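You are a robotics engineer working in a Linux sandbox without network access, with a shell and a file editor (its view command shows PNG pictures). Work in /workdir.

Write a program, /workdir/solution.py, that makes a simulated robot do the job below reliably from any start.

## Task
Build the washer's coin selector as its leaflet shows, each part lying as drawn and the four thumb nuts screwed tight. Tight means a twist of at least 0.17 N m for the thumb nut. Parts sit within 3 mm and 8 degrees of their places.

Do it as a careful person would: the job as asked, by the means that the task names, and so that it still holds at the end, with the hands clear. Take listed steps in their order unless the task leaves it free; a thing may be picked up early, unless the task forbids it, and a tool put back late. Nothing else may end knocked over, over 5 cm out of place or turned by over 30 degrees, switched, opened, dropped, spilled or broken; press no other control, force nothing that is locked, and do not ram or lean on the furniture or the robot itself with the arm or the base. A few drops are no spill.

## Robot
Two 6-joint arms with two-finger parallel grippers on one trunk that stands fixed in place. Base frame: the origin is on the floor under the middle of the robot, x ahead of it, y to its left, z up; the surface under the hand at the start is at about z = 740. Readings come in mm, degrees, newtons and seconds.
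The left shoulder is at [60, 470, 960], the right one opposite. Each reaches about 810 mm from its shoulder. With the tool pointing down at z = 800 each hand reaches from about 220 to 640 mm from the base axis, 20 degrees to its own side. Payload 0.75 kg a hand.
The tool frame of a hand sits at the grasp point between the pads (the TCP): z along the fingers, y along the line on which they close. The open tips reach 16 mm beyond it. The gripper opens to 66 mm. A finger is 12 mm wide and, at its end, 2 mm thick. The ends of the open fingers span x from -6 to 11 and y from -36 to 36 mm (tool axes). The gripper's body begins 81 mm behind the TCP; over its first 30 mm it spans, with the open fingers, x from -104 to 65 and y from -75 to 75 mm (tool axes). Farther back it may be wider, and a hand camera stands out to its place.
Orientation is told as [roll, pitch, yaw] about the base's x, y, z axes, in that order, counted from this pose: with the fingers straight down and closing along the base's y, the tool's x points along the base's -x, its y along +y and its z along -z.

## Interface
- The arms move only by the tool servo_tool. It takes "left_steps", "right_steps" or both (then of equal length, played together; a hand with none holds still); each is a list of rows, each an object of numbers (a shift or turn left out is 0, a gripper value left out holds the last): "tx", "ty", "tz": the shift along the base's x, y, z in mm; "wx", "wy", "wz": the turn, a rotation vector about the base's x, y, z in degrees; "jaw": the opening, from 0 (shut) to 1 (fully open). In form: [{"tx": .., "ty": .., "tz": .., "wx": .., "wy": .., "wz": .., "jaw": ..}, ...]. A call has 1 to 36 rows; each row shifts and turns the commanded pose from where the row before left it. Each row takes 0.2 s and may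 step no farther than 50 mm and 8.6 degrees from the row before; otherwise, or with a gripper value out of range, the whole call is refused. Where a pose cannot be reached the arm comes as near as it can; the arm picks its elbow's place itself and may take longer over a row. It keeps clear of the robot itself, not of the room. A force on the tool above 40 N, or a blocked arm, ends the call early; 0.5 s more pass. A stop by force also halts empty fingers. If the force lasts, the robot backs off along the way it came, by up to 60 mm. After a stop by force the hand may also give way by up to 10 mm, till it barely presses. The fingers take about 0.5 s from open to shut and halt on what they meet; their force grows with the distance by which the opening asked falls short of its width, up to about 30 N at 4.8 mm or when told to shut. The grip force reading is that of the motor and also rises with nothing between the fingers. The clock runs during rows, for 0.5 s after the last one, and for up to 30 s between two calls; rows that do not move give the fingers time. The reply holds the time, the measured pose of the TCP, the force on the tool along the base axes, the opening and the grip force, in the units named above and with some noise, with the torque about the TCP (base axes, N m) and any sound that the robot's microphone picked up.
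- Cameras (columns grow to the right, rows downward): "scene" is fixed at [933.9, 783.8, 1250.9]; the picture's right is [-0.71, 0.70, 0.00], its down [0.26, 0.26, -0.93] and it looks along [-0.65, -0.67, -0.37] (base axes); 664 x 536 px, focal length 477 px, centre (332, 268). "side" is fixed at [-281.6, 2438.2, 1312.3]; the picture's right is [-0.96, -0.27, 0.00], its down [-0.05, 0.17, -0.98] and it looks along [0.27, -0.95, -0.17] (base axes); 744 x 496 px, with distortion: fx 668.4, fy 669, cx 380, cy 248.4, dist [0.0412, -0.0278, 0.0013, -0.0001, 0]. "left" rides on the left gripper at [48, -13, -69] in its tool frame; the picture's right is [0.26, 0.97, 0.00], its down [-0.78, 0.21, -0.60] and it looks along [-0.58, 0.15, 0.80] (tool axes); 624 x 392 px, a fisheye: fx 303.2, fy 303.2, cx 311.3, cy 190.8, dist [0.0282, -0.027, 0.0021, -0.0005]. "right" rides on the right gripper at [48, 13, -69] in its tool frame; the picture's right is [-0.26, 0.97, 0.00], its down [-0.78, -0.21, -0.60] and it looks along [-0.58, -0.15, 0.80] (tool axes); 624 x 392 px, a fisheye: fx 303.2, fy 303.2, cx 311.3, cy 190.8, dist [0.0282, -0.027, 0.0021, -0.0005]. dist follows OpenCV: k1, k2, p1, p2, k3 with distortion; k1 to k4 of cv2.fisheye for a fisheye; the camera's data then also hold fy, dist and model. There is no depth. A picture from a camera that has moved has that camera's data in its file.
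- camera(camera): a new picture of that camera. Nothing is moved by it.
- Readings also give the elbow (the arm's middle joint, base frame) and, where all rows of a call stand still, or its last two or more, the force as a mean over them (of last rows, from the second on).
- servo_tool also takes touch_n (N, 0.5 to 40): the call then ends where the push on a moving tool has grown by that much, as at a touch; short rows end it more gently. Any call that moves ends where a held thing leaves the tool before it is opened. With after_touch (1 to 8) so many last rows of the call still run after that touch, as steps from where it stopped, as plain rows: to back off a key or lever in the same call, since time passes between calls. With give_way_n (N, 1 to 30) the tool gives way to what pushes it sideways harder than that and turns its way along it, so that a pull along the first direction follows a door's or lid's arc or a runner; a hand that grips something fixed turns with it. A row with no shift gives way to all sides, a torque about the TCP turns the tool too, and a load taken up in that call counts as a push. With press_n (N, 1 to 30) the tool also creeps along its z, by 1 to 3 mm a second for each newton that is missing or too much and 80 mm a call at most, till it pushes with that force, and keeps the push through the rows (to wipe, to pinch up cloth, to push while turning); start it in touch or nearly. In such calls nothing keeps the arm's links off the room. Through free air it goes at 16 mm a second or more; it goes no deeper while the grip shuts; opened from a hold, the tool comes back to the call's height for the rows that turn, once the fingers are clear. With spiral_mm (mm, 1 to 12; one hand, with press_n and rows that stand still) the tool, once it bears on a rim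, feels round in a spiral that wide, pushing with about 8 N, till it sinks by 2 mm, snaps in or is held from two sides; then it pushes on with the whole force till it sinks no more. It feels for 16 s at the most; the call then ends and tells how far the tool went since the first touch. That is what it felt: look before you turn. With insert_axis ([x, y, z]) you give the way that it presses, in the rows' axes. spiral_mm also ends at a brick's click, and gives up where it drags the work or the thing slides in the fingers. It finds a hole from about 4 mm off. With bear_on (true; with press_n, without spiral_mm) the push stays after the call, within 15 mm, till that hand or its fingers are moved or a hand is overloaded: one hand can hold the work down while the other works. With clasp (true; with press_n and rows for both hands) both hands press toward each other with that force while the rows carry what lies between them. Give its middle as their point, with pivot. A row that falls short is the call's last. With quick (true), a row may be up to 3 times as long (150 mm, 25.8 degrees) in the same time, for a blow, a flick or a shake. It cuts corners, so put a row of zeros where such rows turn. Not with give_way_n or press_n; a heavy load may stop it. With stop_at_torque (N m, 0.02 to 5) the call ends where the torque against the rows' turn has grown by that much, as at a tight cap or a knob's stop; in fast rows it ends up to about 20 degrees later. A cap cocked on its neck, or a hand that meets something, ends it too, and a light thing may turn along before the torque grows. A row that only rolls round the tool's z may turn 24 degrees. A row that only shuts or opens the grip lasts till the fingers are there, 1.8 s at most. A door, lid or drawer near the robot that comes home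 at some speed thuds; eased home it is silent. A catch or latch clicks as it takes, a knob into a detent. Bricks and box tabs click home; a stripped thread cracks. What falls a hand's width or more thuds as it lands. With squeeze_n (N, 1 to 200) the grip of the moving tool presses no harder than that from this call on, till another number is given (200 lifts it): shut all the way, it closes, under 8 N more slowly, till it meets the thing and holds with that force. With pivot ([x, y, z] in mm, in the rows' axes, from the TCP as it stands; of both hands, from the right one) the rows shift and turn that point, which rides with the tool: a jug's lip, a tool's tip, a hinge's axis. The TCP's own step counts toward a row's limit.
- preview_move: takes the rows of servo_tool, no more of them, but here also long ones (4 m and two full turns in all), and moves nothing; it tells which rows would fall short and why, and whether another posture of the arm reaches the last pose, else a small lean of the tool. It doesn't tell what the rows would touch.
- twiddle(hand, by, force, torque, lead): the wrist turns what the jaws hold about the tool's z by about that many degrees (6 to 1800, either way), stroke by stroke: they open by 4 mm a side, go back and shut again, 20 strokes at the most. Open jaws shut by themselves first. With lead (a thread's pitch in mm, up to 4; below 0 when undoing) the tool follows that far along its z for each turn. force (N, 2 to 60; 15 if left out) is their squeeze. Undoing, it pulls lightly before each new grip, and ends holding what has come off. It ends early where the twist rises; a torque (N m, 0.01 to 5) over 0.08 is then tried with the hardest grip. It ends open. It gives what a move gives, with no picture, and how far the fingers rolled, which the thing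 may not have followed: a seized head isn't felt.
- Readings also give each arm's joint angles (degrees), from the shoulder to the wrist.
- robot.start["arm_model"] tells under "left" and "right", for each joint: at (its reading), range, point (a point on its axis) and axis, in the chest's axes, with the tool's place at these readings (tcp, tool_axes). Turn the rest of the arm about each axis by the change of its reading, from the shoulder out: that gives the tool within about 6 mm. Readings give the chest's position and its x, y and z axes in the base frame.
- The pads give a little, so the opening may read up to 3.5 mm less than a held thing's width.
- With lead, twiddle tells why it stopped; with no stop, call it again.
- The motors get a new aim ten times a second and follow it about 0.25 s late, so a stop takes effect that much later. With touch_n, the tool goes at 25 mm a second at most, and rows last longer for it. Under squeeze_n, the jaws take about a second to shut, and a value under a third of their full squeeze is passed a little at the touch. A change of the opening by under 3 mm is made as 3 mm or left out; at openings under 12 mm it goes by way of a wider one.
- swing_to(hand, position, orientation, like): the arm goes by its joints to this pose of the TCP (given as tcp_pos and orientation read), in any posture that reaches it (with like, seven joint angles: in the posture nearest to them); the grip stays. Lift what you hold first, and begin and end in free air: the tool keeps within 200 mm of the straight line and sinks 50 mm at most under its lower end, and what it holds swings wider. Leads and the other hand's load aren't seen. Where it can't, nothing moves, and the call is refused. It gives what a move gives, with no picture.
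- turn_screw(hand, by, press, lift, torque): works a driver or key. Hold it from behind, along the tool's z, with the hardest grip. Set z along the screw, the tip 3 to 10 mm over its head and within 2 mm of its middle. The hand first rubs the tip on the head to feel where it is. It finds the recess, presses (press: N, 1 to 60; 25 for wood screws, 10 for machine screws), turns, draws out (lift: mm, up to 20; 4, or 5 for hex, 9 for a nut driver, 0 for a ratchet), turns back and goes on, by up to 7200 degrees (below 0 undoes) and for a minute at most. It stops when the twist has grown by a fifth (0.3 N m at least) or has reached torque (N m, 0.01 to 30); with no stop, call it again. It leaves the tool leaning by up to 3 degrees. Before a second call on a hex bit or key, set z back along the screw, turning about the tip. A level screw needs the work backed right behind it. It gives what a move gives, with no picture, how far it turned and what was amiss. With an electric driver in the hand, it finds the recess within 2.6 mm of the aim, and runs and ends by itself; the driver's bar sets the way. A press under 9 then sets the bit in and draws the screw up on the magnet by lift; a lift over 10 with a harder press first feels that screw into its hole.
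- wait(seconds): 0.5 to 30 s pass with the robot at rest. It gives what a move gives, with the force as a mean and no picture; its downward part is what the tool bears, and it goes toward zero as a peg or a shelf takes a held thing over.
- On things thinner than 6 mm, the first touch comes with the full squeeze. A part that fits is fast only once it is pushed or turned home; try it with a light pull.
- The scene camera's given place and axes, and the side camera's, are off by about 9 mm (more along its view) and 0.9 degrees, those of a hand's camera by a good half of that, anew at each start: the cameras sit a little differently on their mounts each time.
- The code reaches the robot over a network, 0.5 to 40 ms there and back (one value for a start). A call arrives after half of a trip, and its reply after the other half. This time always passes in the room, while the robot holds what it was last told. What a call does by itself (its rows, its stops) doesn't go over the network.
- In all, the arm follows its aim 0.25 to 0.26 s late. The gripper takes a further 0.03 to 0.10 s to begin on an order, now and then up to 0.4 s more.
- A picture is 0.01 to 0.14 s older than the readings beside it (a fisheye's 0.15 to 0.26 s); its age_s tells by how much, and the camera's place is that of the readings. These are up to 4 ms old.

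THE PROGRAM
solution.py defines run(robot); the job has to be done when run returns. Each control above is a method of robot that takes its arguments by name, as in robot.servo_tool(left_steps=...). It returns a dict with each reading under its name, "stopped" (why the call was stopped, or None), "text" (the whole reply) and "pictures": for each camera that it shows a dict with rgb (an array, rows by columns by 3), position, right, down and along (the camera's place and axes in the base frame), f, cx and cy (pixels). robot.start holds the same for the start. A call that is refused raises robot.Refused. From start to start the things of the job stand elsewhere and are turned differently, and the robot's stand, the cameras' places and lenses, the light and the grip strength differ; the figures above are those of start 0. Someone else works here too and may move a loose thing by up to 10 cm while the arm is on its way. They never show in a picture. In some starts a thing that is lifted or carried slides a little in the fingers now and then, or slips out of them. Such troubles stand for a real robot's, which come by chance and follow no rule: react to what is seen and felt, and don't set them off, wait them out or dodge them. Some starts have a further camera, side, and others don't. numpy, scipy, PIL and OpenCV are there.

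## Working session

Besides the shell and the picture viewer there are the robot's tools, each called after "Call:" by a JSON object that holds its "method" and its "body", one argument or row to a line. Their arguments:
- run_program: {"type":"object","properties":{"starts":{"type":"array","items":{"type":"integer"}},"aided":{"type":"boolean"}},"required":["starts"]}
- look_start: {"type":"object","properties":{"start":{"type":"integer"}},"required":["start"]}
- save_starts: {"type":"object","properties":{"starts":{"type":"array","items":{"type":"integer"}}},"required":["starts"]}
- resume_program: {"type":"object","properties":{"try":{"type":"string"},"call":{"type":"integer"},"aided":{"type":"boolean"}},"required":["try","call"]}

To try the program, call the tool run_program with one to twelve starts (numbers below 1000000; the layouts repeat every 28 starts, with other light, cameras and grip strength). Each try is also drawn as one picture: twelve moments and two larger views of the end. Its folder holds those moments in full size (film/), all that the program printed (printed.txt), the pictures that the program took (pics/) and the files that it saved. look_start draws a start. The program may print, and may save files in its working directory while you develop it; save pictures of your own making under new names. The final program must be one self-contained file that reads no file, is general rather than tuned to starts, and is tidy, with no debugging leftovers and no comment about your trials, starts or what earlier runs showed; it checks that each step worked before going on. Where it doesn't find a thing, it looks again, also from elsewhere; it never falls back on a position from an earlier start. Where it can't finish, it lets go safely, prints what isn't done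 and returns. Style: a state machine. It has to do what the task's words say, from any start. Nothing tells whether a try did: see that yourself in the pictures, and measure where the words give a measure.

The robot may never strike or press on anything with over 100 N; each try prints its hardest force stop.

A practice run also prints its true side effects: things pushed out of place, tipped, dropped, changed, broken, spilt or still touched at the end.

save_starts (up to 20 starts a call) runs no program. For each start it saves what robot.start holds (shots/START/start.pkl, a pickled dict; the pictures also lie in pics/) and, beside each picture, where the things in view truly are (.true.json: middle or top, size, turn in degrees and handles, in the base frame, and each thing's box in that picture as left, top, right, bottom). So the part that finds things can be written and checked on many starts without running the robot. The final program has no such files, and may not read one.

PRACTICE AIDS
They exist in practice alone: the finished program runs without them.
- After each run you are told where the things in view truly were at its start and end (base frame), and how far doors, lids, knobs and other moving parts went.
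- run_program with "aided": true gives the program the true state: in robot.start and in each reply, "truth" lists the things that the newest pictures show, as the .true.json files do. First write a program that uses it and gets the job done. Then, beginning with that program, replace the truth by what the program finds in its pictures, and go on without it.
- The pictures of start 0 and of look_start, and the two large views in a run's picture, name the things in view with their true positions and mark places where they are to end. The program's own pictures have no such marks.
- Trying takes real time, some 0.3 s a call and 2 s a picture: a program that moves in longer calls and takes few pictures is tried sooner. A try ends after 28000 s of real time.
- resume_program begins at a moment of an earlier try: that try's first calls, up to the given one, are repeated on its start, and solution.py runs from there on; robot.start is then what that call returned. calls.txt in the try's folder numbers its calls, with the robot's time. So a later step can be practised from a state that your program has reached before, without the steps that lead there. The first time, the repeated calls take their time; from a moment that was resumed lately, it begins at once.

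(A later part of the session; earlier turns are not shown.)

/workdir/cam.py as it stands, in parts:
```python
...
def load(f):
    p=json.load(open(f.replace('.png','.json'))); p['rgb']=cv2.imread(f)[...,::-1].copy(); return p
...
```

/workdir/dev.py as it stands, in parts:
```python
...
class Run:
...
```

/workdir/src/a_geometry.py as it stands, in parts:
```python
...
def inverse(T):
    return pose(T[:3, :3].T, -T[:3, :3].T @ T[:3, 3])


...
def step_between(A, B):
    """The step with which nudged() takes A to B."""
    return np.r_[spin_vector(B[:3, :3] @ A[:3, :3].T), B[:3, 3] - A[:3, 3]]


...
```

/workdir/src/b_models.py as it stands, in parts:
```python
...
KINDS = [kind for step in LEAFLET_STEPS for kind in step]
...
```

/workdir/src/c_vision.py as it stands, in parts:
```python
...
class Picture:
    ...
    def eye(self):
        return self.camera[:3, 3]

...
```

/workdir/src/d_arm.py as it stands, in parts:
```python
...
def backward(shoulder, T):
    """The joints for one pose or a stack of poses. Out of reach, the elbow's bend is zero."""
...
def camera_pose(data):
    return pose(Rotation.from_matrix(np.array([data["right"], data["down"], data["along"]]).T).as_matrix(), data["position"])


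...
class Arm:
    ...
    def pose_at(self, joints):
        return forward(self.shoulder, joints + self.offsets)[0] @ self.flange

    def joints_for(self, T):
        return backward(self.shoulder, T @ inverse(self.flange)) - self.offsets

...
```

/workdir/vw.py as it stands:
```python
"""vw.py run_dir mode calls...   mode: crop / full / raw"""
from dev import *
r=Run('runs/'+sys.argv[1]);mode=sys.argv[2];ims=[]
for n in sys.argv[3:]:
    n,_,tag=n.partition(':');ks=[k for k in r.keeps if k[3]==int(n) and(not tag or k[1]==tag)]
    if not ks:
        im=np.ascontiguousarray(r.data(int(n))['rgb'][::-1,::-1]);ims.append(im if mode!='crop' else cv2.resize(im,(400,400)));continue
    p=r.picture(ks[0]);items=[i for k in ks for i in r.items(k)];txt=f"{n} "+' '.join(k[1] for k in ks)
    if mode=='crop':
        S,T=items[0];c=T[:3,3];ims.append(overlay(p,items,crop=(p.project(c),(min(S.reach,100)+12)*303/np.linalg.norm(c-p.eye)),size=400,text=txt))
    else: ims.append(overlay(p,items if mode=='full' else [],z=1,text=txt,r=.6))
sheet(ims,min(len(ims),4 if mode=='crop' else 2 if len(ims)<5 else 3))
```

```bash
cd /workdir; grep -n "==\|plan\|CHECK\|peck\|home\|>>\|hindered\|grip" runs/018_start13/notes.txt | grep -v "== \(choose\|approach\|carry\|check\|grasp\)" | cut -c1-170 | head -120
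```

```text
1:[0] == survey  
34:[71]   plan roller right cost 2.72 seat leans 24.84 25.00 width 18 [ 475.79 -378.93  759.95]
42:[82]   grip 16.70 of 18 30.80 [-0.11  0.02  0.2   0.15  0.15 -0.38]
46:[84] == insert roller right
64:[109]   peck 0 [-0.08  0.05  0.08  0.4  -0.73  2.06]
65:[110]   home [ 0.13  0.02 -0.29  0.95 -0.41  0.57]
70:[115]   CHECK roller 0.75 0.71 [ 1.28 -0.91  0.42 -0.06 -0.25 -0.15]
72:[115]   plan short ramp right cost 2.22 seat leans 15.00 15.21 width 48 [ 602.6  -295.18  758.57]
82:[130]   grip 46.90 of 48 31.30 [ 0.12 -0.18  0.25 -0.49  2.78  0.01]
86:[132] == insert short ramp right
104:[157]   peck 0 [ 0.35 -0.52 -0.1   0.4   1.97 12.46]
121:[181]   peck 0 [ 0.13 -0.11 -0.11  2.11 -0.98  4.19]
122:[182]   home [ 0.15 -0.21 -0.21  2.53 -0.59  4.2 ]
127:[187]   CHECK short ramp 0.82 0.80 [ 0.91 -0.21 -0.2  -0.24  0.16  0.4 ]
129:[187]   plan long ramp left cost 0.49 seat leans 10.01 9.90 width 12 [334.66 -52.65 758.7 ]
136:[197]   grip 11.20 of 12 30.60 [ 0.27  0.45 -0.09 -1.77 -0.53 -0.88]
140:[199] == insert long ramp left
156:[220]   peck 0 [-0.37 -0.53  0.    2.42 -1.33 16.4 ]
171:[240]   peck 0 [-0.31 -0.35 -0.02  1.33 -1.38 13.  ]
186:[260]   peck 1 [-0.13 -0.24  0.06  2.44 -0.98 12.98]
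190:[264]   peck -1 [-0.35 -0.14 -0.    0.13 -2.16 11.2 ]
207:[288]   peck 2 [-0.14 -0.38  0.15  2.15  0.29 11.74]
223:[310]   peck -2 [-0.11 -0.16 -0.05  1.55  0.01  8.55]
226:[312] == set_down long ramp left
229:[319]   plan long ramp left cost 0.54 seat leans 10.00 9.95 width 12 [333.85  70.97 758.  ]
240:[336]   grip 11.20 of 12 31.10 [-0.31 -0.31  0.07  3.75  1.06 -0.32]
244:[338] == insert long ramp left
260:[359]   peck 0 [-0.53 -0.34  0.05  2.13 -1.27 12.4 ]
277:[383]   peck 0 [-0.29 -0.22 -0.25  0.32 -2.85 12.79]
291:[401]   peck 1 [-0.48 -0.21 -0.14  1.04 -2.5  11.73]
308:[425]   peck -1 [-0.29 -0.33 -0.16  0.43 -2.21 13.6 ]
325:[449]   peck 2 [ 0.25  0.1  -0.18 -1.18 -0.88  2.45]
326:[450]   home [ 0.13  0.02 -0.16 -0.66 -1.09  2.56]
331:[455]   CHECK long ramp 0.86 0.82 [-0.49 -0.2   0.19 -0.03  0.07 -1.04]
333:[455]   plan anvil right cost 3.44 seat leans 15.03 14.91 width 14 [ 520.99 -373.78  757.93]
341:[467]   grip 12.90 of 14 31.60 [-0.14  0.02 -0.12 -0.42 -0.29 -0.61]
344:[469] == insert anvil right
360:[490]   peck 0 [-0.31  0.15 -0.1   2.3  -1.63  1.43]
361:[491]   home [-0.21  0.14  0.01  2.41 -1.6   1.24]
366:[496]   CHECK anvil 0.73 0.63 [ 3.82  3.46 -0.4  -0.89  0.59 -4.41]
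368:[496] == search anvil right
370:[501] == search anvil left
373:[506]   plan magnet left cost 3.77 seat leans 15.00 14.94 width 16 [386.89 -54.89 754.87]
381:[518]   grip 14.60 of 16 31.40 [ 0.   -0.    0.    0.01  0.2  -0.5 ]
384:[520] == insert magnet left
400:[541]   peck 0 [-0.27 -0.46 -0.03  2.31 -1.97  5.69]
415:[561]   peck 0 [-0.47 -0.58 -0.51  1.13 -4.52  4.8 ]
430:[581]   peck 1 [-0.05 -0.35 -0.48 -0.65 -3.91  4.1 ]
447:[605]   peck -1 [-0.21 -0.33 -0.53 -0.25 -3.23  1.7 ]
464:[629]   peck 2 [ 0.13  0.1  -0.11 -0.18 -1.08  2.31]
482:[653]   peck -2 [-0.31 -0.33 -0.07  1.72 -1.03  3.16]
485:[655] == set_down magnet left
488:[661]   plan magnet left cost 3.61 seat leans 15.00 14.94 width 16 [363.77 190.77 758.  ]
497:[674]   grip 14.60 of 16 31.20 [ 0.18 -0.11 -0.09  0.01  0.45 -1.  ]
500:[676] == insert magnet left
518:[701]   peck 0 [-0.15 -0.32 -0.59  0.86 -1.99  3.72]
535:[725]   peck 0 [-0.59 -0.8   0.01  2.75 -1.47  7.26]
551:[747]   peck 1 [-0.15 -0.34 -0.21  0.68 -1.07  4.35]
566:[767]   peck -1 [-0.17 -0.65 -0.    3.16 -0.58  5.26]
581:[787]   peck 2 [-0.01 -0.39 -0.37  1.73 -0.43  4.17]
598:[811]   peck -2 [-0.38 -0.58 -0.21  2.63 -0.91  6.3 ]
601:[813] == set_down magnet left
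604:[819]   plan magnet left cost 3.65 seat leans 15.00 14.93 width 16 [323.01 -35.2  758.  ]
608:[821] == search magnet left
611:[828]   plan magnet right cost 25.86 relay leans 40.00 37.46 width 16 [347.36 -33.32 760.06]
622:[845]   grip 14.30 of 16 31.50 [ 0.01  0.   -0.1   0.42  1.61 -0.18]
625:[847] == set_down magnet right
628:[853]   plan magnet left cost 3.65 seat leans 15.00 14.93 width 16 [323.65 -28.72 758.  ]
635:[863]   grip 14.60 of 16 31.50 [ 0.39  0.48 -0.21 -2.04 -0.39 -0.98]
639:[865] == insert magnet left
655:[886]   peck 0 [-0.2  -0.45 -0.13  1.41 -2.21  1.14]
656:[887]   home [-0.27 -0.52 -0.12  1.36 -2.11  1.14]
661:[892]   CHECK magnet 0.50 0.47 [-4.98 -1.15 -0.55  0.29 -0.46 -1.05]
663:[892]   plan wedge right cost 5.04 seat leans 25.00 24.96 width 24 [ 579.34 -109.46  758.8 ]
670:[903]   grip 22.80 of 24 30.90 [-0.    0.17  0.27 -0.41 -0.49 -1.49]
674:[905] == insert wedge right
691:[929]   peck 0 [ 0.12  0.51 -0.07  0.48 -0.24  2.29]
708:[953]   peck 0 [ 0.19  0.42 -0.22  0.14 -0.24  2.61]
722:[971]   peck 1 [ 0.51  0.37 -0.49  1.41  0.58  3.77]
736:[989]   peck -1 [ 0.36  0.26 -0.32  0.62 -0.27  3.16]
748:[1003]   peck 2 [ 0.32  0.14 -0.43  0.54  0.66  2.56]
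763:[1023]   peck -2 [ 0.41  0.08 -0.39  1.32 -0.56  4.64]
766:[1025] == set_down wedge right
769:[1031]   plan wedge left cost 1.50 seat leans 0.00 0.15 width 24 [313.25  39.99 758.  ]
777:[1043]   grip 0.00 of 24 21.90 [ 0.47  0.17 -0.2  -0.55  1.88 -2.59]
779:[1045]   plan wedge left cost 1.51 seat leans 1.97 0.94 width 24 [312.5   43.3  760.23]
783:[1047] == search wedge left
786:[1053]   plan wedge left cost 3.21 seat leans 5.04 4.84 width 24 [331.37  -2.76 756.97]
790:[1055]   plan wedge left cost 1.50 seat leans 0.14 0.44 width 24 [337.93  -5.48 759.19]
798:[1066]   grip 0.00 of 24 22.90 [ 0.14 -0.02  0.    0.99  0.51 -0.81]
800:[1068]   plan wedge left cost 1.51 seat leans 1.15 0.96 width 24 [341.19  -0.68 760.86]
804:[1070] == search wedge left
807:[1077]   plan wedge left cost 1.50 seat leans 0.57 0.25 width 24 [316.59 -14.37 758.02]
815:[1089]   grip 22.80 of 24 31.00 [ 0.02  0.09 -0.2   0.09  0.58 -0.69]
819:[1091] == set_down wedge left
822:[1097]   plan wedge left cost 1.50 seat leans 0.00 0.15 width 24 [314.53  39.71 758.  ]
830:[1108]   grip 0.00 of 24 24.90 [ 0.09 -0.12 -0.38 -0.29  1.43 -1.93]
832:[1110]   plan wedge left cost 1.51 seat leans 1.88 0.56 width 24 [315.21  43.75 760.  ]
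836:[1112] == search wedge left
839:[1118]   plan wedge left cost 1.50 seat leans 0.03 0.39 width 24 [307.73  13.98 758.38]
846:[1127]   grip 22.80 of 24 30.70 [ 0.03  0.2  -0.14 -1.28 -0.93 -0.52]
850:[1129] == insert wedge left
866:[1150]   peck 0 [-0.34 -0.54  0.01  1.23 -2.06  5.19]
882:[1172]   peck 0 [-0.12 -0.41  0.09  1.32 -0.74  3.34]
899:[1196]   peck 1 [-0.25 -0.29  0.07  2.26 -1.25  5.33]
916:[1220]   peck -1 [-0.77 -0.71 -0.43  1.32 -2.67  8.02]
932:[1242]   peck 2 [ 0.05  0.03 -0.37 -0.58  0.16 -0.02]
933:[1243]   home [-0.03 -0.17 -0.25 -0.3  -0.04 -0.15]
938:[1248]   CHECK wedge 0.73 0.66 [ 2.47  4.22 -0.71 -0.99  1.64  1.58]
940:[1248]   plan switch right cost 1.13 seat leans 10.00 9.61 width 16 [ 398.87 -176.95  756.28]
949:[1262]   grip 15.30 of 16 31.40 [-0.02  0.09  0.2  -1.    0.2  -1.4 ]
953:[1264] == insert switch right
971:[1289]   peck 0 [ 0.09  0.11  0.01  0.94 -1.34  2.32]
972:[1290]   home [ 0.18  0.01 -0.1   1.39 -0.93  1.14]
977:[1295]   CHECK switch 0.65 0.60 [ 1.03 -0.96 -0.14 -0.45  0.09 -0.74]
979:[1295]   plan lever right cost 7.21 relay leans 0.67 0.16 width 8 [ 404.96 -299.38  757.33]
988:[1308]   grip 6.80 of 8 30.70 [ 0.11 -0.09  0.1   0.01  0.28 -0.39]
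992:[1310] == set_down lever right
995:[1316]   plan lever left cost 1.96 seat leans 10.00 10.18 width 8 [343.93 -59.98 758.  ]
1003:[1328]   grip 6.80 of 8 31.30 [-0.08  0.05 -0.02 -0.98 -0.92  0.21]
```

```bash
cd /workdir; sed -n 129,226p runs/018_start13/notes.txt | cut -c1-150; sed -n 196,242p runs/018_start13/calls.txt | awk '{printf "%s:%s:%s ",$1,$2,substr($4,1,3)}'
```

```text
[187]   plan long ramp left cost 0.49 seat leans 10.01 9.90 width 12 [334.66 -52.65 758.7 ]
[187] == approach long ramp right
[190]   seen 0.70 [-1.34 -2.59  0.05  2.24  0.46 -2.42]
[190] == grasp long ramp left
[192]   near 0.82 0.67 [ 1.42  1.96 -0.18 -0.6   0.59 -0.25]
[195]   down [-0.   -0.24  0.02  0.22  0.29 -0.06]
[196]   near 0.46 0.22 [-0.6   0.43 -0.22  0.51  1.89 -2.89]
[197]   grip 11.20 of 12 30.60 [ 0.27  0.45 -0.09 -1.77 -0.53 -0.88]
[199]   slid? 0.36 0.78 [ 0.63  0.18  0.04 -3.27  0.12 -4.47]
[199]   load 0.78 0.71 [0. 0. 0. 0. 0. 0.] [ 0.28  0.12 11.27]
[199] == carry long ramp left
[199] == insert long ramp left
[201]   load 0.77 0.71 [ 0.07 -0.19  0.   -0.06  0.03  0.07] [ 0.22  0.15 11.34]
[201]   sight 0.74 300 [ 0.16  0.12  0.11  0.75 -0.53  0.53]
[203]   load 0.79 0.73 [ 0.12  0.04 -0.05  0.   -0.03 -0.07] [ 0.29  0.09 11.19]
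[203]   sight 0.71 298 [0.09 0.02 0.04 0.22 0.02 0.41]
[205]   down [ 0.35  0.19 -0.05 -0.88  0.92 -2.87]
[207]   down [ 0.03 -0.25 -0.19  0.76  0.17  0.93]
[209]   down [-0.09  0.09  0.17 -0.    0.39  0.5 ]
[210]   load 0.77 0.72 [-0.08 -0.72  0.04 -0.07  0.03  0.03] [ 0.21  0.15 11.29]
[210]   sight 0.72 262 [ 0.27  0.06  0.33  1.46  2.88 -2.44]
[212]   down [ 0.09  0.15 -0.09 -0.41 -0.27  0.09]
[213]   load 0.77 0.73 [-0.01 -0.8   0.05 -0.07  0.03  0.05] [ 0.21  0.15 11.31]
[213]   sight 0.72 269 [ 0.63  0.42 -0.27 -2.22 -0.04 -6.65]
[215]   down [-0.5  -0.19 -0.14 -0.5  -3.86  3.78]
[217]   down [-0.4  -0.21 -0.04 -0.21 -2.82  3.85]
[219]   down [-0.32 -0.33  0.19  1.23 -0.3   3.81]
[220]   peck 0 [-0.37 -0.53  0.    2.42 -1.33 16.4 ]
[222]   down [-0.21 -0.26 -0.13  0.68 -0.47  3.41]
[223]   load 0.71 0.66 [-0.08 -2.    0.21 -0.06 -0.03 -0.38] [ 0.22  0.09 10.88]
[223]   sight 0.73 288 [-0.01 -0.08 -0.27 -0.61 -2.93  0.41]
[225]   down [ 0.48  0.2  -0.04 -0.62  1.63 -3.28]
[227]   down [-0.05  0.11 -0.01 -0.33 -0.13 -3.2 ]
[229]   down [ 0.28  0.15  0.18 -0.86  1.07 -3.36]
[230]   load 0.75 0.71 [ 0.23 -2.89  0.18 -0.06 -0.04 -0.45] [ 0.22  0.08 10.82]
[230]   sight 0.73 285 [-0.06 -0.13 -0.04  0.05 -1.06 -0.62]
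[232]   down [ 0.21  0.05 -0.05  1.19  2.25 -1.94]
[234]   down [ 0.13  0.09  0.25  0.81  1.53 -1.23]
[236]   down [-0.07  0.13  0.05 -0.1   0.15 -0.19]
[237]   load 0.77 0.73 [-0.29 -2.86  0.12 -0.03  0.01 -0.75] [ 0.25  0.13 10.52]
[237]   sight 0.73 261 [ 0.21 -0.06  0.08  0.84  1.67 -3.1 ]
[239]   down [-0.04 -0.01 -0.27 -0.18 -0.18  0.72]
[240]   peck 0 [-0.31 -0.35 -0.02  1.33 -1.38 13.  ]
[242]   down [-0.03  0.   -0.17 -1.46 -1.88  0.11]
[243]   load 0.70 0.63 [-0.32 -3.5   0.17 -0.07 -0.01 -0.68] [ 0.21  0.11 10.58]
[243]   sight 0.73 275 [ 0.03  0.   -0.08 -0.34 -0.15  0.04]
[245]   down [ 0.11 -0.04  0.29  0.8   1.46 -0.67]
[247]   down [-0.07  0.09 -0.   -0.41  0.67 -2.52]
[249]   down [ 0.12  0.05 -0.03 -0.14  0.65 -0.86]
[250]   load 0.75 0.68 [-0.17 -3.51  0.13 -0.05 -0.01 -0.96] [ 0.23  0.11 10.31]
[250]   sight 0.73 260 [ 0.14  0.11 -0.04  0.74  2.23 -1.99]
[252]   down [ 0.   -0.02 -0.1   0.71  0.37  0.82]
[254]   down [ 0.05  0.18 -0.02 -0.44 -0.23 -0.36]
[256]   down [-0.   -0.1   0.1   0.45 -0.81  1.5 ]
[257]   load 0.74 0.69 [-0.68 -3.23  0.07  0.01 -0.05 -1.21] [ 0.29  0.07 10.05]
[257]   sight 0.72 266 [ 0.17  0.05  0.06  0.97  1.81 -2.39]
[259]   down [ 0.   -0.16  0.18  0.36  0.21  0.16]
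[260]   peck 1 [-0.13 -0.24  0.06  2.44 -0.98 12.98]
[262]   down [-0.07  0.05 -0.14 -1.11 -1.24 -0.09]
[263]   load 0.72 0.63 [-0.12 -3.38  0.13  0.01 -0.08 -1.21] [ 0.29  0.04 10.05]
[263]   sight 0.72 274 [ 0.06 -0.03 -0.07  0.14  0.18 -0.77]
[264]   peck -1 [-0.35 -0.14 -0.    0.13 -2.16 11.2 ]
[266]   down [-0.05 -0.11 -0.13  0.76  0.58  0.47]
[267]   load 0.77 0.72 [-0.48 -3.66  0.09 -0.01 -0.01 -1.16] [ 0.27  0.11 10.11]
[267]   sight 0.72 284 [ 0.05  0.01  0.03  1.08  1.21 -2.64]
[269]   down [ 0.24  0.08  0.14 -0.47 -0.26  0.63]
[271]   down [-0.08  0.04 -0.2  -1.99 -1.29 -2.84]
[273]   down [-0.08  0.13  0.15  1.91  2.62  0.79]
[274]   load 0.76 0.72 [-0.67 -3.45  0.02 -0.   -0.04 -1.4 ] [0.28 0.08 9.87]
[274]   sight 0.75 256 [ 0.15  0.21  0.12  0.98  2.76 -3.23]
[276]   down [-0.18 -0.15 -0.23 -2.08 -3.03 -1.01]
[278]   down [0.17 0.07 0.1  0.65 1.36 1.08]
[280]   down [0.06 0.01 0.3  1.1  0.25 1.09]
[281]   load 0.63 0.45 [ 0.08 -2.13 -0.41 -0.12  0.28  0.19] [ 0.16  0.4  11.46]
[281]   sight 0.72 277 [ 0.03  0.09  0.19  0.8   0.62 -2.17]
[283]   down [-0.03  0.11 -0.11 -1.56 -1.36 -3.  ]
[285]   down [-0.06  0.01  0.01  0.34  1.53 -1.11]
[287]   down [ 0.13 -0.03 -0.14  0.88  0.72  2.66]
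[288]   peck 2 [-0.14 -0.38  0.15  2.15  0.29 11.74]
[290]   down [ 0.09  0.19 -0.04 -0.73 -0.13 -1.2 ]
[291]   load 0.71 0.66 [-0.32 -2.84  0.05 -0.16 -0.02 -1.19] [ 0.13  0.1  10.08]
[291]   sight 0.71 270 [ 0.12  0.01 -0.05  0.09 -0.1   0.11]
[293]   down [-0.02 -0.27  0.16  0.64  0.66  0.69]
[295]   down [ 0.05  0.12 -0.02  0.49 -0.04  0.26]
[296]   load 0.76 0.72 [-0.37 -2.74  0.06 -0.13  0.01 -1.27] [ 0.15  0.13 10.  ]
[296]   sight 0.72 272 [ 0.43  0.49  0.03  0.06  2.   -4.25]
[298]   down [-0.21 -0.03 -0.12 -0.34 -1.62  2.42]
[300]   down [-0.22 -0.12 -0.11 -0.5  -2.12  2.1 ]
[302]   down [-0.16 -0.34  0.12  0.67 -0.87  1.95]
[303]   load 0.62 0.43 [ 0.02 -2.02 -0.24 -0.22  0.29  0.05] [ 0.06  0.41 11.32]
[303]   sight 0.71 286 [-0.12 -0.1  -0.07 -0.45 -1.89  1.03]
[305]   down [ 0.29  0.17  0.21 -0.66  1.49 -4.48]
[307]   down [ 0.3   0.26  0.09  0.17  3.07 -3.26]
[309]   down [-0.07  0.04 -0.01  0.64  0.1   1.18]
[310]   peck -2 [-0.11 -0.16 -0.05  1.55  0.01  8.55]
[312]   down [ 0.03  0.02 -0.11  0.73 -0.16  1.16]
[312] == carry long ramp left
[312] == set_down long ramp left
196:238.0:cam 197:239.0:ser 198:240.5:ser 199:240.5:cam 200:243.8:ser 201:243.8:cam 202:245.0:ser 203:245.0:cam 204:245.9:swi 205:246.6:swi 206:247.4:swi 207:248.1:swi 208:248.9:swi 209:249.6:swi 210:249.6:cam 211:250.5:swi 212:251.2:swi 213:251.2:cam 214:252.1:swi 215:252.9:swi 216:253.6:swi 217:254.4:swi 218:255.2:swi 219:255.9:swi 220:259.0:ser 221:259.8:swi 222:260.5:swi 223:260.5:cam 224:261.4:swi 225:262.1:swi 226:262.9:swi 227:263.7:swi 228:264.4:swi 229:265.2:swi 230:265.2:cam 231:266.0:swi 232:266.8:swi 233:267.5:swi 234:268.3:swi 235:269.0:swi 236:269.8:swi 237:269.8:cam 238:270.6:swi 239:271.4:swi 240:274.3:ser 241:275.1:swi 242:275.8:swi 
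```

```bash
cd /workdir; cat >> dev.py <<'E'
def checkpoint(*a): pass
def load_state(d,n=None,start=0):
    import io
    S=pickle.load(open(f'/workdir/runs/{d}/states.pkl','rb'));n=max(k for k in S if n is None or k<=n)
    back=dict([((k.name,"kind"),k) for k in KINDS]+[((k.name,"seat",i),T) for k in KINDS for i,T in enumerate(k.seats)])
    class U(pickle.Unpickler):
        def persistent_load(self,p): return None if p[0]=="robot" else globals()[p[1]] if p[0]=="class" else p[1] if p[0]=="reply" else back[p]
    return U(io.BytesIO(S[n])).load()
E
cat > an7.py <<'E'
from dev import *
d=sys.argv[1];a,b=map(int,sys.argv[2:4]);r=Run('runs/'+d);job,st=load_state(d,a);arm=job.arm;P=job.world.plate;print(st,arm.side,arm.offsets,P[:3,3])
loads={k[2]:k for k in r.keeps if k[1]=='load'};lastF=None
for n in range(a,b):
    e=r.calls[n]
    if e[0]!='camera': last=e[3];continue
    ks=[k for k in r.keeps if k[2]==n and k[1]=='plate']
    if not ks: continue
    k=ks[0];q=backward(arm.shoulder,camera_pose(e[3]['pic'])@inverse(arm.given_mount));read=arm.pose_at(q)
    true=P@inverse(k[7][0][1])@k[5];dq=arm.joints_for(true)-q
    part=inverse(job.seat)@inverse(k[7][0][1])@loads[n][7][0][1] if n in loads else np.eye(4)
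    print(n,'true-read',step_between(read,true),'dq',dq,'part',part[:3,3].round(1),'F',last[arm.side+'_force'])
E
python3 an7.py 018_start13 199 312
```

```text
insert left [ 1.31 -0.15 -0.34 -3.07  1.54  1.24] [485.15  51.8  762.2 ]
201 true-read [-0.16 -0.12 -0.11 -0.77  0.6  -0.59] dq [ 0.02 -0.42  0.96 -0.11 -0.71  0.26] part [-6.4 -0.6 23.3] F [1.5, 0.0, 3.6]
203 true-read [-0.19 -0.12 -0.06 -0.69  0.5  -0.76] dq [ 0.02 -0.4   0.97 -0.12 -0.76  0.22] part [-2.3 -1.9 13.6] F [-16.0, 12.8, 1.3]
210 true-read [-0.39 -0.19 -0.36 -1.89 -2.34  1.88] dq [-0.22 -0.52  0.7  -0.25 -0.54  0.28] part [ 1.3  0.  16. ] F [0.7, -1.4, 2.8]
213 true-read [-0.8  -0.54 -0.11 -0.05 -1.92  6.56] dq [-0.04 -1.13  1.03 -0.37 -0.79  0.26] part [-1.6  1.8 17.6] F [0.4, -0.2, 2.1]
223 true-read [-0.13 -0.04 -0.1  -1.13  0.56 -0.62] dq [ 0.01 -0.44  1.01 -0.12 -0.66  0.22] part [-3.7 -0.6  9.9] F [6.5, -6.3, 14.6]
230 true-read [-0.08  0.02 -0.15 -1.31  0.48  0.33] dq [-0.01 -0.48  0.89 -0.1  -0.43  0.21] part [-1.9 -0.7 10.7] F [11.2, -9.7, 8.7]
237 true-read [-0.34 -0.02 -0.23 -2.04 -1.34  2.71] dq [-0.14 -0.7   0.88 -0.28 -0.4   0.19] part [ 0.6  0.2 15.3] F [0.2, -0.9, 3.3]
243 true-read [-0.17 -0.07 -0.07 -1.05  0.31 -0.21] dq [-0.01 -0.5   1.06 -0.11 -0.7   0.15] part [-1.3  0.  10.1] F [-8.2, 5.7, 4.9]
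250 true-read [-0.28 -0.18 -0.08 -2.08 -1.95  1.8 ] dq [-0.24 -0.66  0.97 -0.11 -0.64 -0.08] part [ 1.4 -0.3 14.7] F [3.2, -2.5, 2.3]
257 true-read [-0.31 -0.12 -0.19 -2.27 -1.74  2.22] dq [-0.21 -0.74  1.06 -0.19 -0.6   0.07] part [-0.3  0.6 15.1] F [-0.2, -0.1, 3.7]
263 true-read [-0.21 -0.04 -0.06 -1.56 -0.28  0.72] dq [-0.07 -0.62  1.11 -0.16 -0.65  0.08] part [-1.1 -0.  11.5] F [9.5, -8.4, 9.7]
267 true-read [-0.2  -0.07 -0.15 -2.5  -1.45  2.72] dq [-0.22 -0.77  1.02 -0.13 -0.44 -0.  ] part [-2.1  0.4 15.3] F [1.4, -0.5, 3.1]
274 true-read [-0.3  -0.27 -0.25 -2.54 -3.14  3.46] dq [-0.37 -0.76  0.86 -0.08 -0.51 -0.06] part [-0.8  2.1 14.9] F [0.5, -0.9, 3.2]
281 true-read [-0.2  -0.16 -0.33 -2.3  -1.26  2.5 ] dq [-0.21 -0.85  1.21 -0.08 -0.6   0.19] part [-1.5  1.5 11.6] F [6.0, -5.4, 8.7]
291 true-read [-0.29 -0.07 -0.1  -1.78 -0.53  0.27] dq [-0.09 -0.62  1.21 -0.22 -0.81  0.15] part [-0.2 -0.4 10.8] F [1.0, -1.1, 3.9]
296 true-read [-0.61 -0.55 -0.17 -2.04 -2.47  4.68] dq [-0.26 -1.33  1.77 -0.18 -1.25  0.07] part [-1.9  1.7 17.8] F [-6.5, 5.2, 2.7]
303 true-read [-0.07  0.04 -0.08 -1.25  1.08 -0.5 ] dq [ 0.04 -0.52  1.14 -0.1  -0.62  0.19] part [-5.9  1.   8.5] F [10.8, -8.9, 10.3]
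```

```bash
cd /workdir; python3 vw.py 018_start13 crop 192 196 199 203:load 210:load 213:load 223:load 263:load
```

```text
(no output)
```

View /workdir/pics/m1.png

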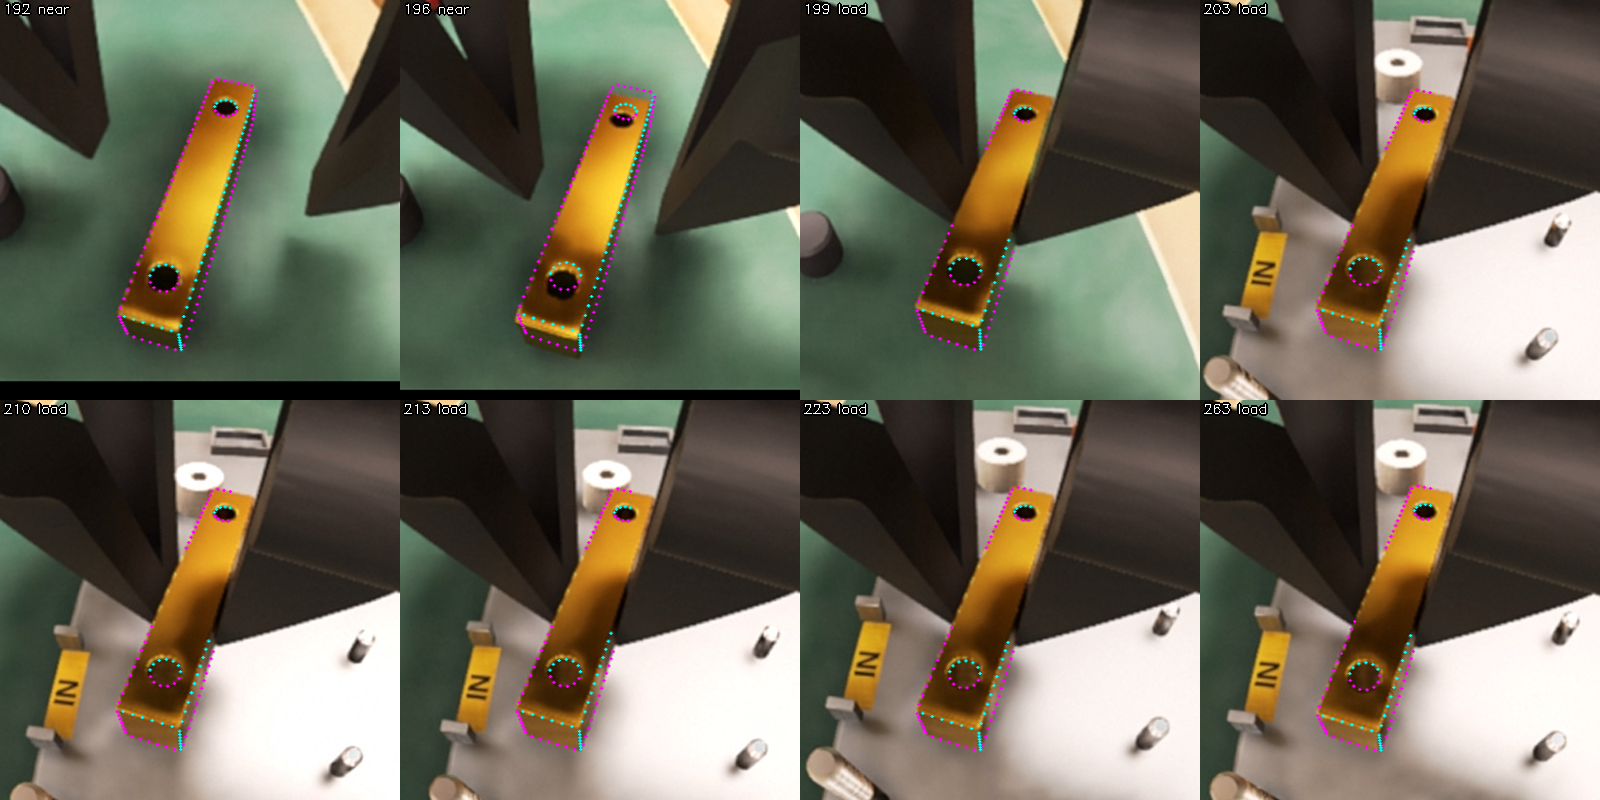

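```bash
cd /workdir; awk 'NR>1003' runs/018_start13/notes.txt | grep "plan\|CHECK\|peck\|home\|>>\|hindered\|grip\|search\|find_pl\|slid" | cut -c1-140 | awk 'NR<75'; echo; grep -B3 -A3 ">>\|hindered" runs/018_start16/notes.txt | cut -c1-220 | head -30
```

```text
[1330]   slid? 0.44 0.66 [-0.89  2.79  0.   -2.98  0.5  -3.1 ]
[1351]   peck 0 [ 0.36  0.27 -0.14 -1.28  0.56  4.18]
[1352]   home [ 0.47 -0.02 -0.29 -0.59 -0.06  4.04]
[1357]   CHECK lever 0.73 0.70 [ 0.99  0.55 -0.23  0.18  0.4  -2.4 ]
[1357]   plan cradle right cost 8.62 relay leans 20.02 19.32 width 25 [ 641.92 -172.67  745.1 ]
[1370]   grip 23.80 of 25 30.70 [ 0.14  0.09 -0.16 -0.04 -0.61 -1.14]
[1372]   slid? 0.48 0.81 [ 2.21  0.88  2.97  3.9   0.01 -3.97]
[1379]   plan cradle left cost 0.70 seat leans 0.00 0.20 width 36 [313.21  39.76 758.  ]
[1395]   grip 34.70 of 36 30.90 [ 0.29  0.11  0.01  0.92  1.79 -0.09]
[1418]   peck 0 [ 0.01 -0.19 -0.01  1.39 -1.1  11.7 ]
[1436]   peck 0 [-0.21 -0.39 -0.26  1.18 -1.05 11.72]
[1458]   peck 1 [-0.12 -0.28 -0.32  1.01 -0.47 10.82]
[1478]   peck -1 [ 0.18 -0.06  0.32  0.18  0.96  9.58]
[1498]   peck 2 [-0.21 -0.46 -0.05  2.15 -0.69 12.5 ]
[1516]   peck -2 [-0.18 -0.51 -0.21  1.57 -0.55  9.8 ]
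[1524]   plan cradle left cost 0.70 seat leans 0.00 0.27 width 36 [314.12  39.94 758.  ]
[1535]   grip 35.00 of 36 31.10 [-0.05 -0.09 -0.1   0.31  0.02 -0.01]
[1537]   slid? 0.30 0.84 [-0.17 -1.88 -0.22 -4.66  0.04 -4.68]
[1558]   peck 0 [-0.15 -0.17 -0.13  1.27 -0.65 11.15]
[1582]   peck 0 [-0.18 -0.52 -0.35  1.65 -0.91 11.09]
[1602]   peck 1 [ 0.03 -0.37  0.06  1.2   0.26 10.96]
[1622]   peck -1 [ 0.11 -0.25 -0.1   0.94  0.08 10.67]
[1634]   peck 2 [-0.31 -0.61 -0.42  1.72 -1.92 12.24]
[1654]   peck -2 [ 0.19 -0.09 -0.26  0.94  0.06  8.09]
[1655]   home [-0.21 -0.59 -0.26  3.13 -0.64  6.27]
[1656]   slid? 0.39 0.75 [  0.36 -18.74   0.04   0.1    0.13  -0.14]
[1660]   CHECK cradle 0.29 0.22 [-1.12  6.1  -2.05 -0.23  0.05 -0.01]
[1660]   plan spacer left cost 0.00 seat leans 0.14 0.33 width 14 [315.71 242.82 759.4 ]
[1673]   grip 12.90 of 14 31.00 [ 0.07  0.12  0.1  -0.21  0.48 -0.68]
[1675]   slid? 0.30 0.74 [-0.58 -0.32 -0.   -2.15  0.09 -3.59]
[1696]   peck 0 [-0.17 -0.14 -0.5  -0.04 -1.46 27.82]
[1697]   home [-0.36 -0.35 -0.45  0.48 -2.07  3.56]
[1702]   CHECK spacer 0.74 0.62 [ 0.73 -1.14 -0.69 -0.19  0.56 -0.42]
[1702]   plan spacer left cost 0.08 seat leans 4.34 4.56 width 14 [327.23 455.76 759.44]
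[1715]   grip 11.90 of 14 31.30 [-0.06  0.07  0.01 -0.68  0.29 -0.69]
[1717]   slid? 0.16 0.74 [-1.1   0.14 -0.08 -5.91 -0.02 -3.05]
[1742]   peck 0 [ 0.33  0.28 -0.17 -0.66  0.86 23.7 ]
[1743]   home [ 0.36 -0.01  0.08  0.12  0.17  2.46]
[1748]   CHECK spacer 0.77 0.65 [ 1.78 -1.89  0.02 -0.25 -0.47  0.65]
[1748]   plan spacer left cost 5.15 seat leans 34.77 35.05 width 14 [425.16 322.54 759.18]
[1757]   grip 12.90 of 14 31.20 [-0.12 -0.11  0.27  0.28  0.81 -0.79]
[1785]   peck 0 [-0.24 -0.42 -0.1   1.99 -1.38 36.71]
[1805]   peck 0 [-0.35 -0.4  -0.2   2.99 -0.06 30.16]
[1806]   home [-0.47 -0.61 -0.08  3.84 -0.33  0.29]
[1807]   slid? 0.40 0.56 [-1.42 -6.78 -0.92 -0.78 -0.17 -2.68]
[1811]   CHECK spacer 0.73 0.52 [-1.65 -1.35 -0.17 -0.17 -0.22  0.68]
[1811]   plan spacer left cost 1.72 seat leans 19.85 19.43 width 14 [607.03 118.12 758.61]
[1822]   plan spacer left cost 1.68 seat leans 20.81 19.22 width 14 [607.32 119.99 762.35]
[1833]   grip 11.90 of 14 30.80 [ 0.18 -0.45  0.57  5.33  7.52 -0.36]
[1835]   slid? 0.29 0.78 [-0.92 -1.04  0.31 -6.12  0.14 -0.15]
[1860]   peck 0 [-0.68 -0.22  0.38  2.56 -1.81 35.54]
[1864]   peck 0 [ 0.16  0.19 -0.35 -1.77 -1.13 27.1 ]
[1865]   home [-0.12  0.07 -0.16 -0.48 -1.23  2.52]
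[1870]   CHECK spacer 0.63 0.54 [-0.59  0.18 -0.47 -0.06  0.76  0.65]
[1870]   plan cover left cost 0.43 seat leans 10.01 9.32 width 12 [538.89 324.23 775.65]
[1881]   grip 13.60 of 12 31.10 [ 0.01  0.    0.1  -0.2   0.3  -0.5 ]
[1883]   plan cover left cost 0.47 seat leans 10.15 8.38 width 12 [536.74 326.6  777.24]
[1894]   grip 13.30 of 12 31.00 [-0.2  -0.01  0.    0.04 -0.11 -0.37]
[1913]   peck 0 [-0.4  -0.44 -0.3   1.32 -0.46 20.25]
[1926]   slid? 0.49 0.62 [ 0.35 -1.78 -0.25 -0.93  0.39 -2.94]
[1933]   peck 0 [-0.23 -0.24  0.1   2.22 -0.62 20.16]
[1957]   peck 1 [-0.36 -0.37  0.03  2.18 -1.08 20.77]
[1981]   peck -1 [-0.68 -0.52 -0.03  0.88 -2.23 22.89]
[2005]   peck 2 [-0.29 -0.25  0.06  2.18 -0.75 19.7 ]
[2023]   peck -2 [-0.33 -0.43  0.01  1.71 -1.01 21.93]
[2031]   plan cover left cost 0.43 seat leans 10.00 9.78 width 12 [404.96 308.57 762.  ]
[2043]   grip 13.30 of 12 30.90 [ 0.3   0.5   0.19 -1.23  1.12 -2.36]
[2045]   slid? 0.46 0.58 [ 0.23 -0.25 -0.25 -6.85  0.27  7.53]
[2070]   peck 0 [-0.21 -0.27 -0.29  0.93 -0.45 17.03]
[2090]   peck 0 [-0.45 -0.62 -0.13  3.05 -1.28 21.49]
[2114]   peck 1 [-0.61 -0.5   0.02 -0.07 -3.58 21.26]
[2117]   slid? 0.49 0.57 [ 1.38  0.76  0.21  0.84 -0.28 -5.12]
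[2138]   peck -1 [-0.15 -0.13  0.11  1.14  0.26 17.38]
[2148]   slid? 0.47 0.49 [ 0.52  0.36  0.33  0.08  0.19 -3.86]

[1437] == insert magnet left
[1439]   load 0.81 0.51 [-0.72 -1.43  0.14  1.16 -0.5  -3.61] [ 4.55  0.18 13.26]
[1439]   sight 0.72 201 [ 0.16  0.09  0.27  0.56 -2.51  0.48]
[1440]    >> servo_tool stopped in row 4 (left hand): the force on the tool passed its limit at 40 N (the readings are from after the stop); the commanded pose is now the measured one
[1440] hindered stopped in row 4 (left hand): the force on the tool passed its limit at 40 N (the readings are from after the stop); the commanded pose is now the measured one
[1440] == hindered magnet left
[1442] == carry magnet left
[1442] == set_down magnet left
[1445]   down [ 0.05 -0.24 -0.03  0.16 -0.58  0.46]
```

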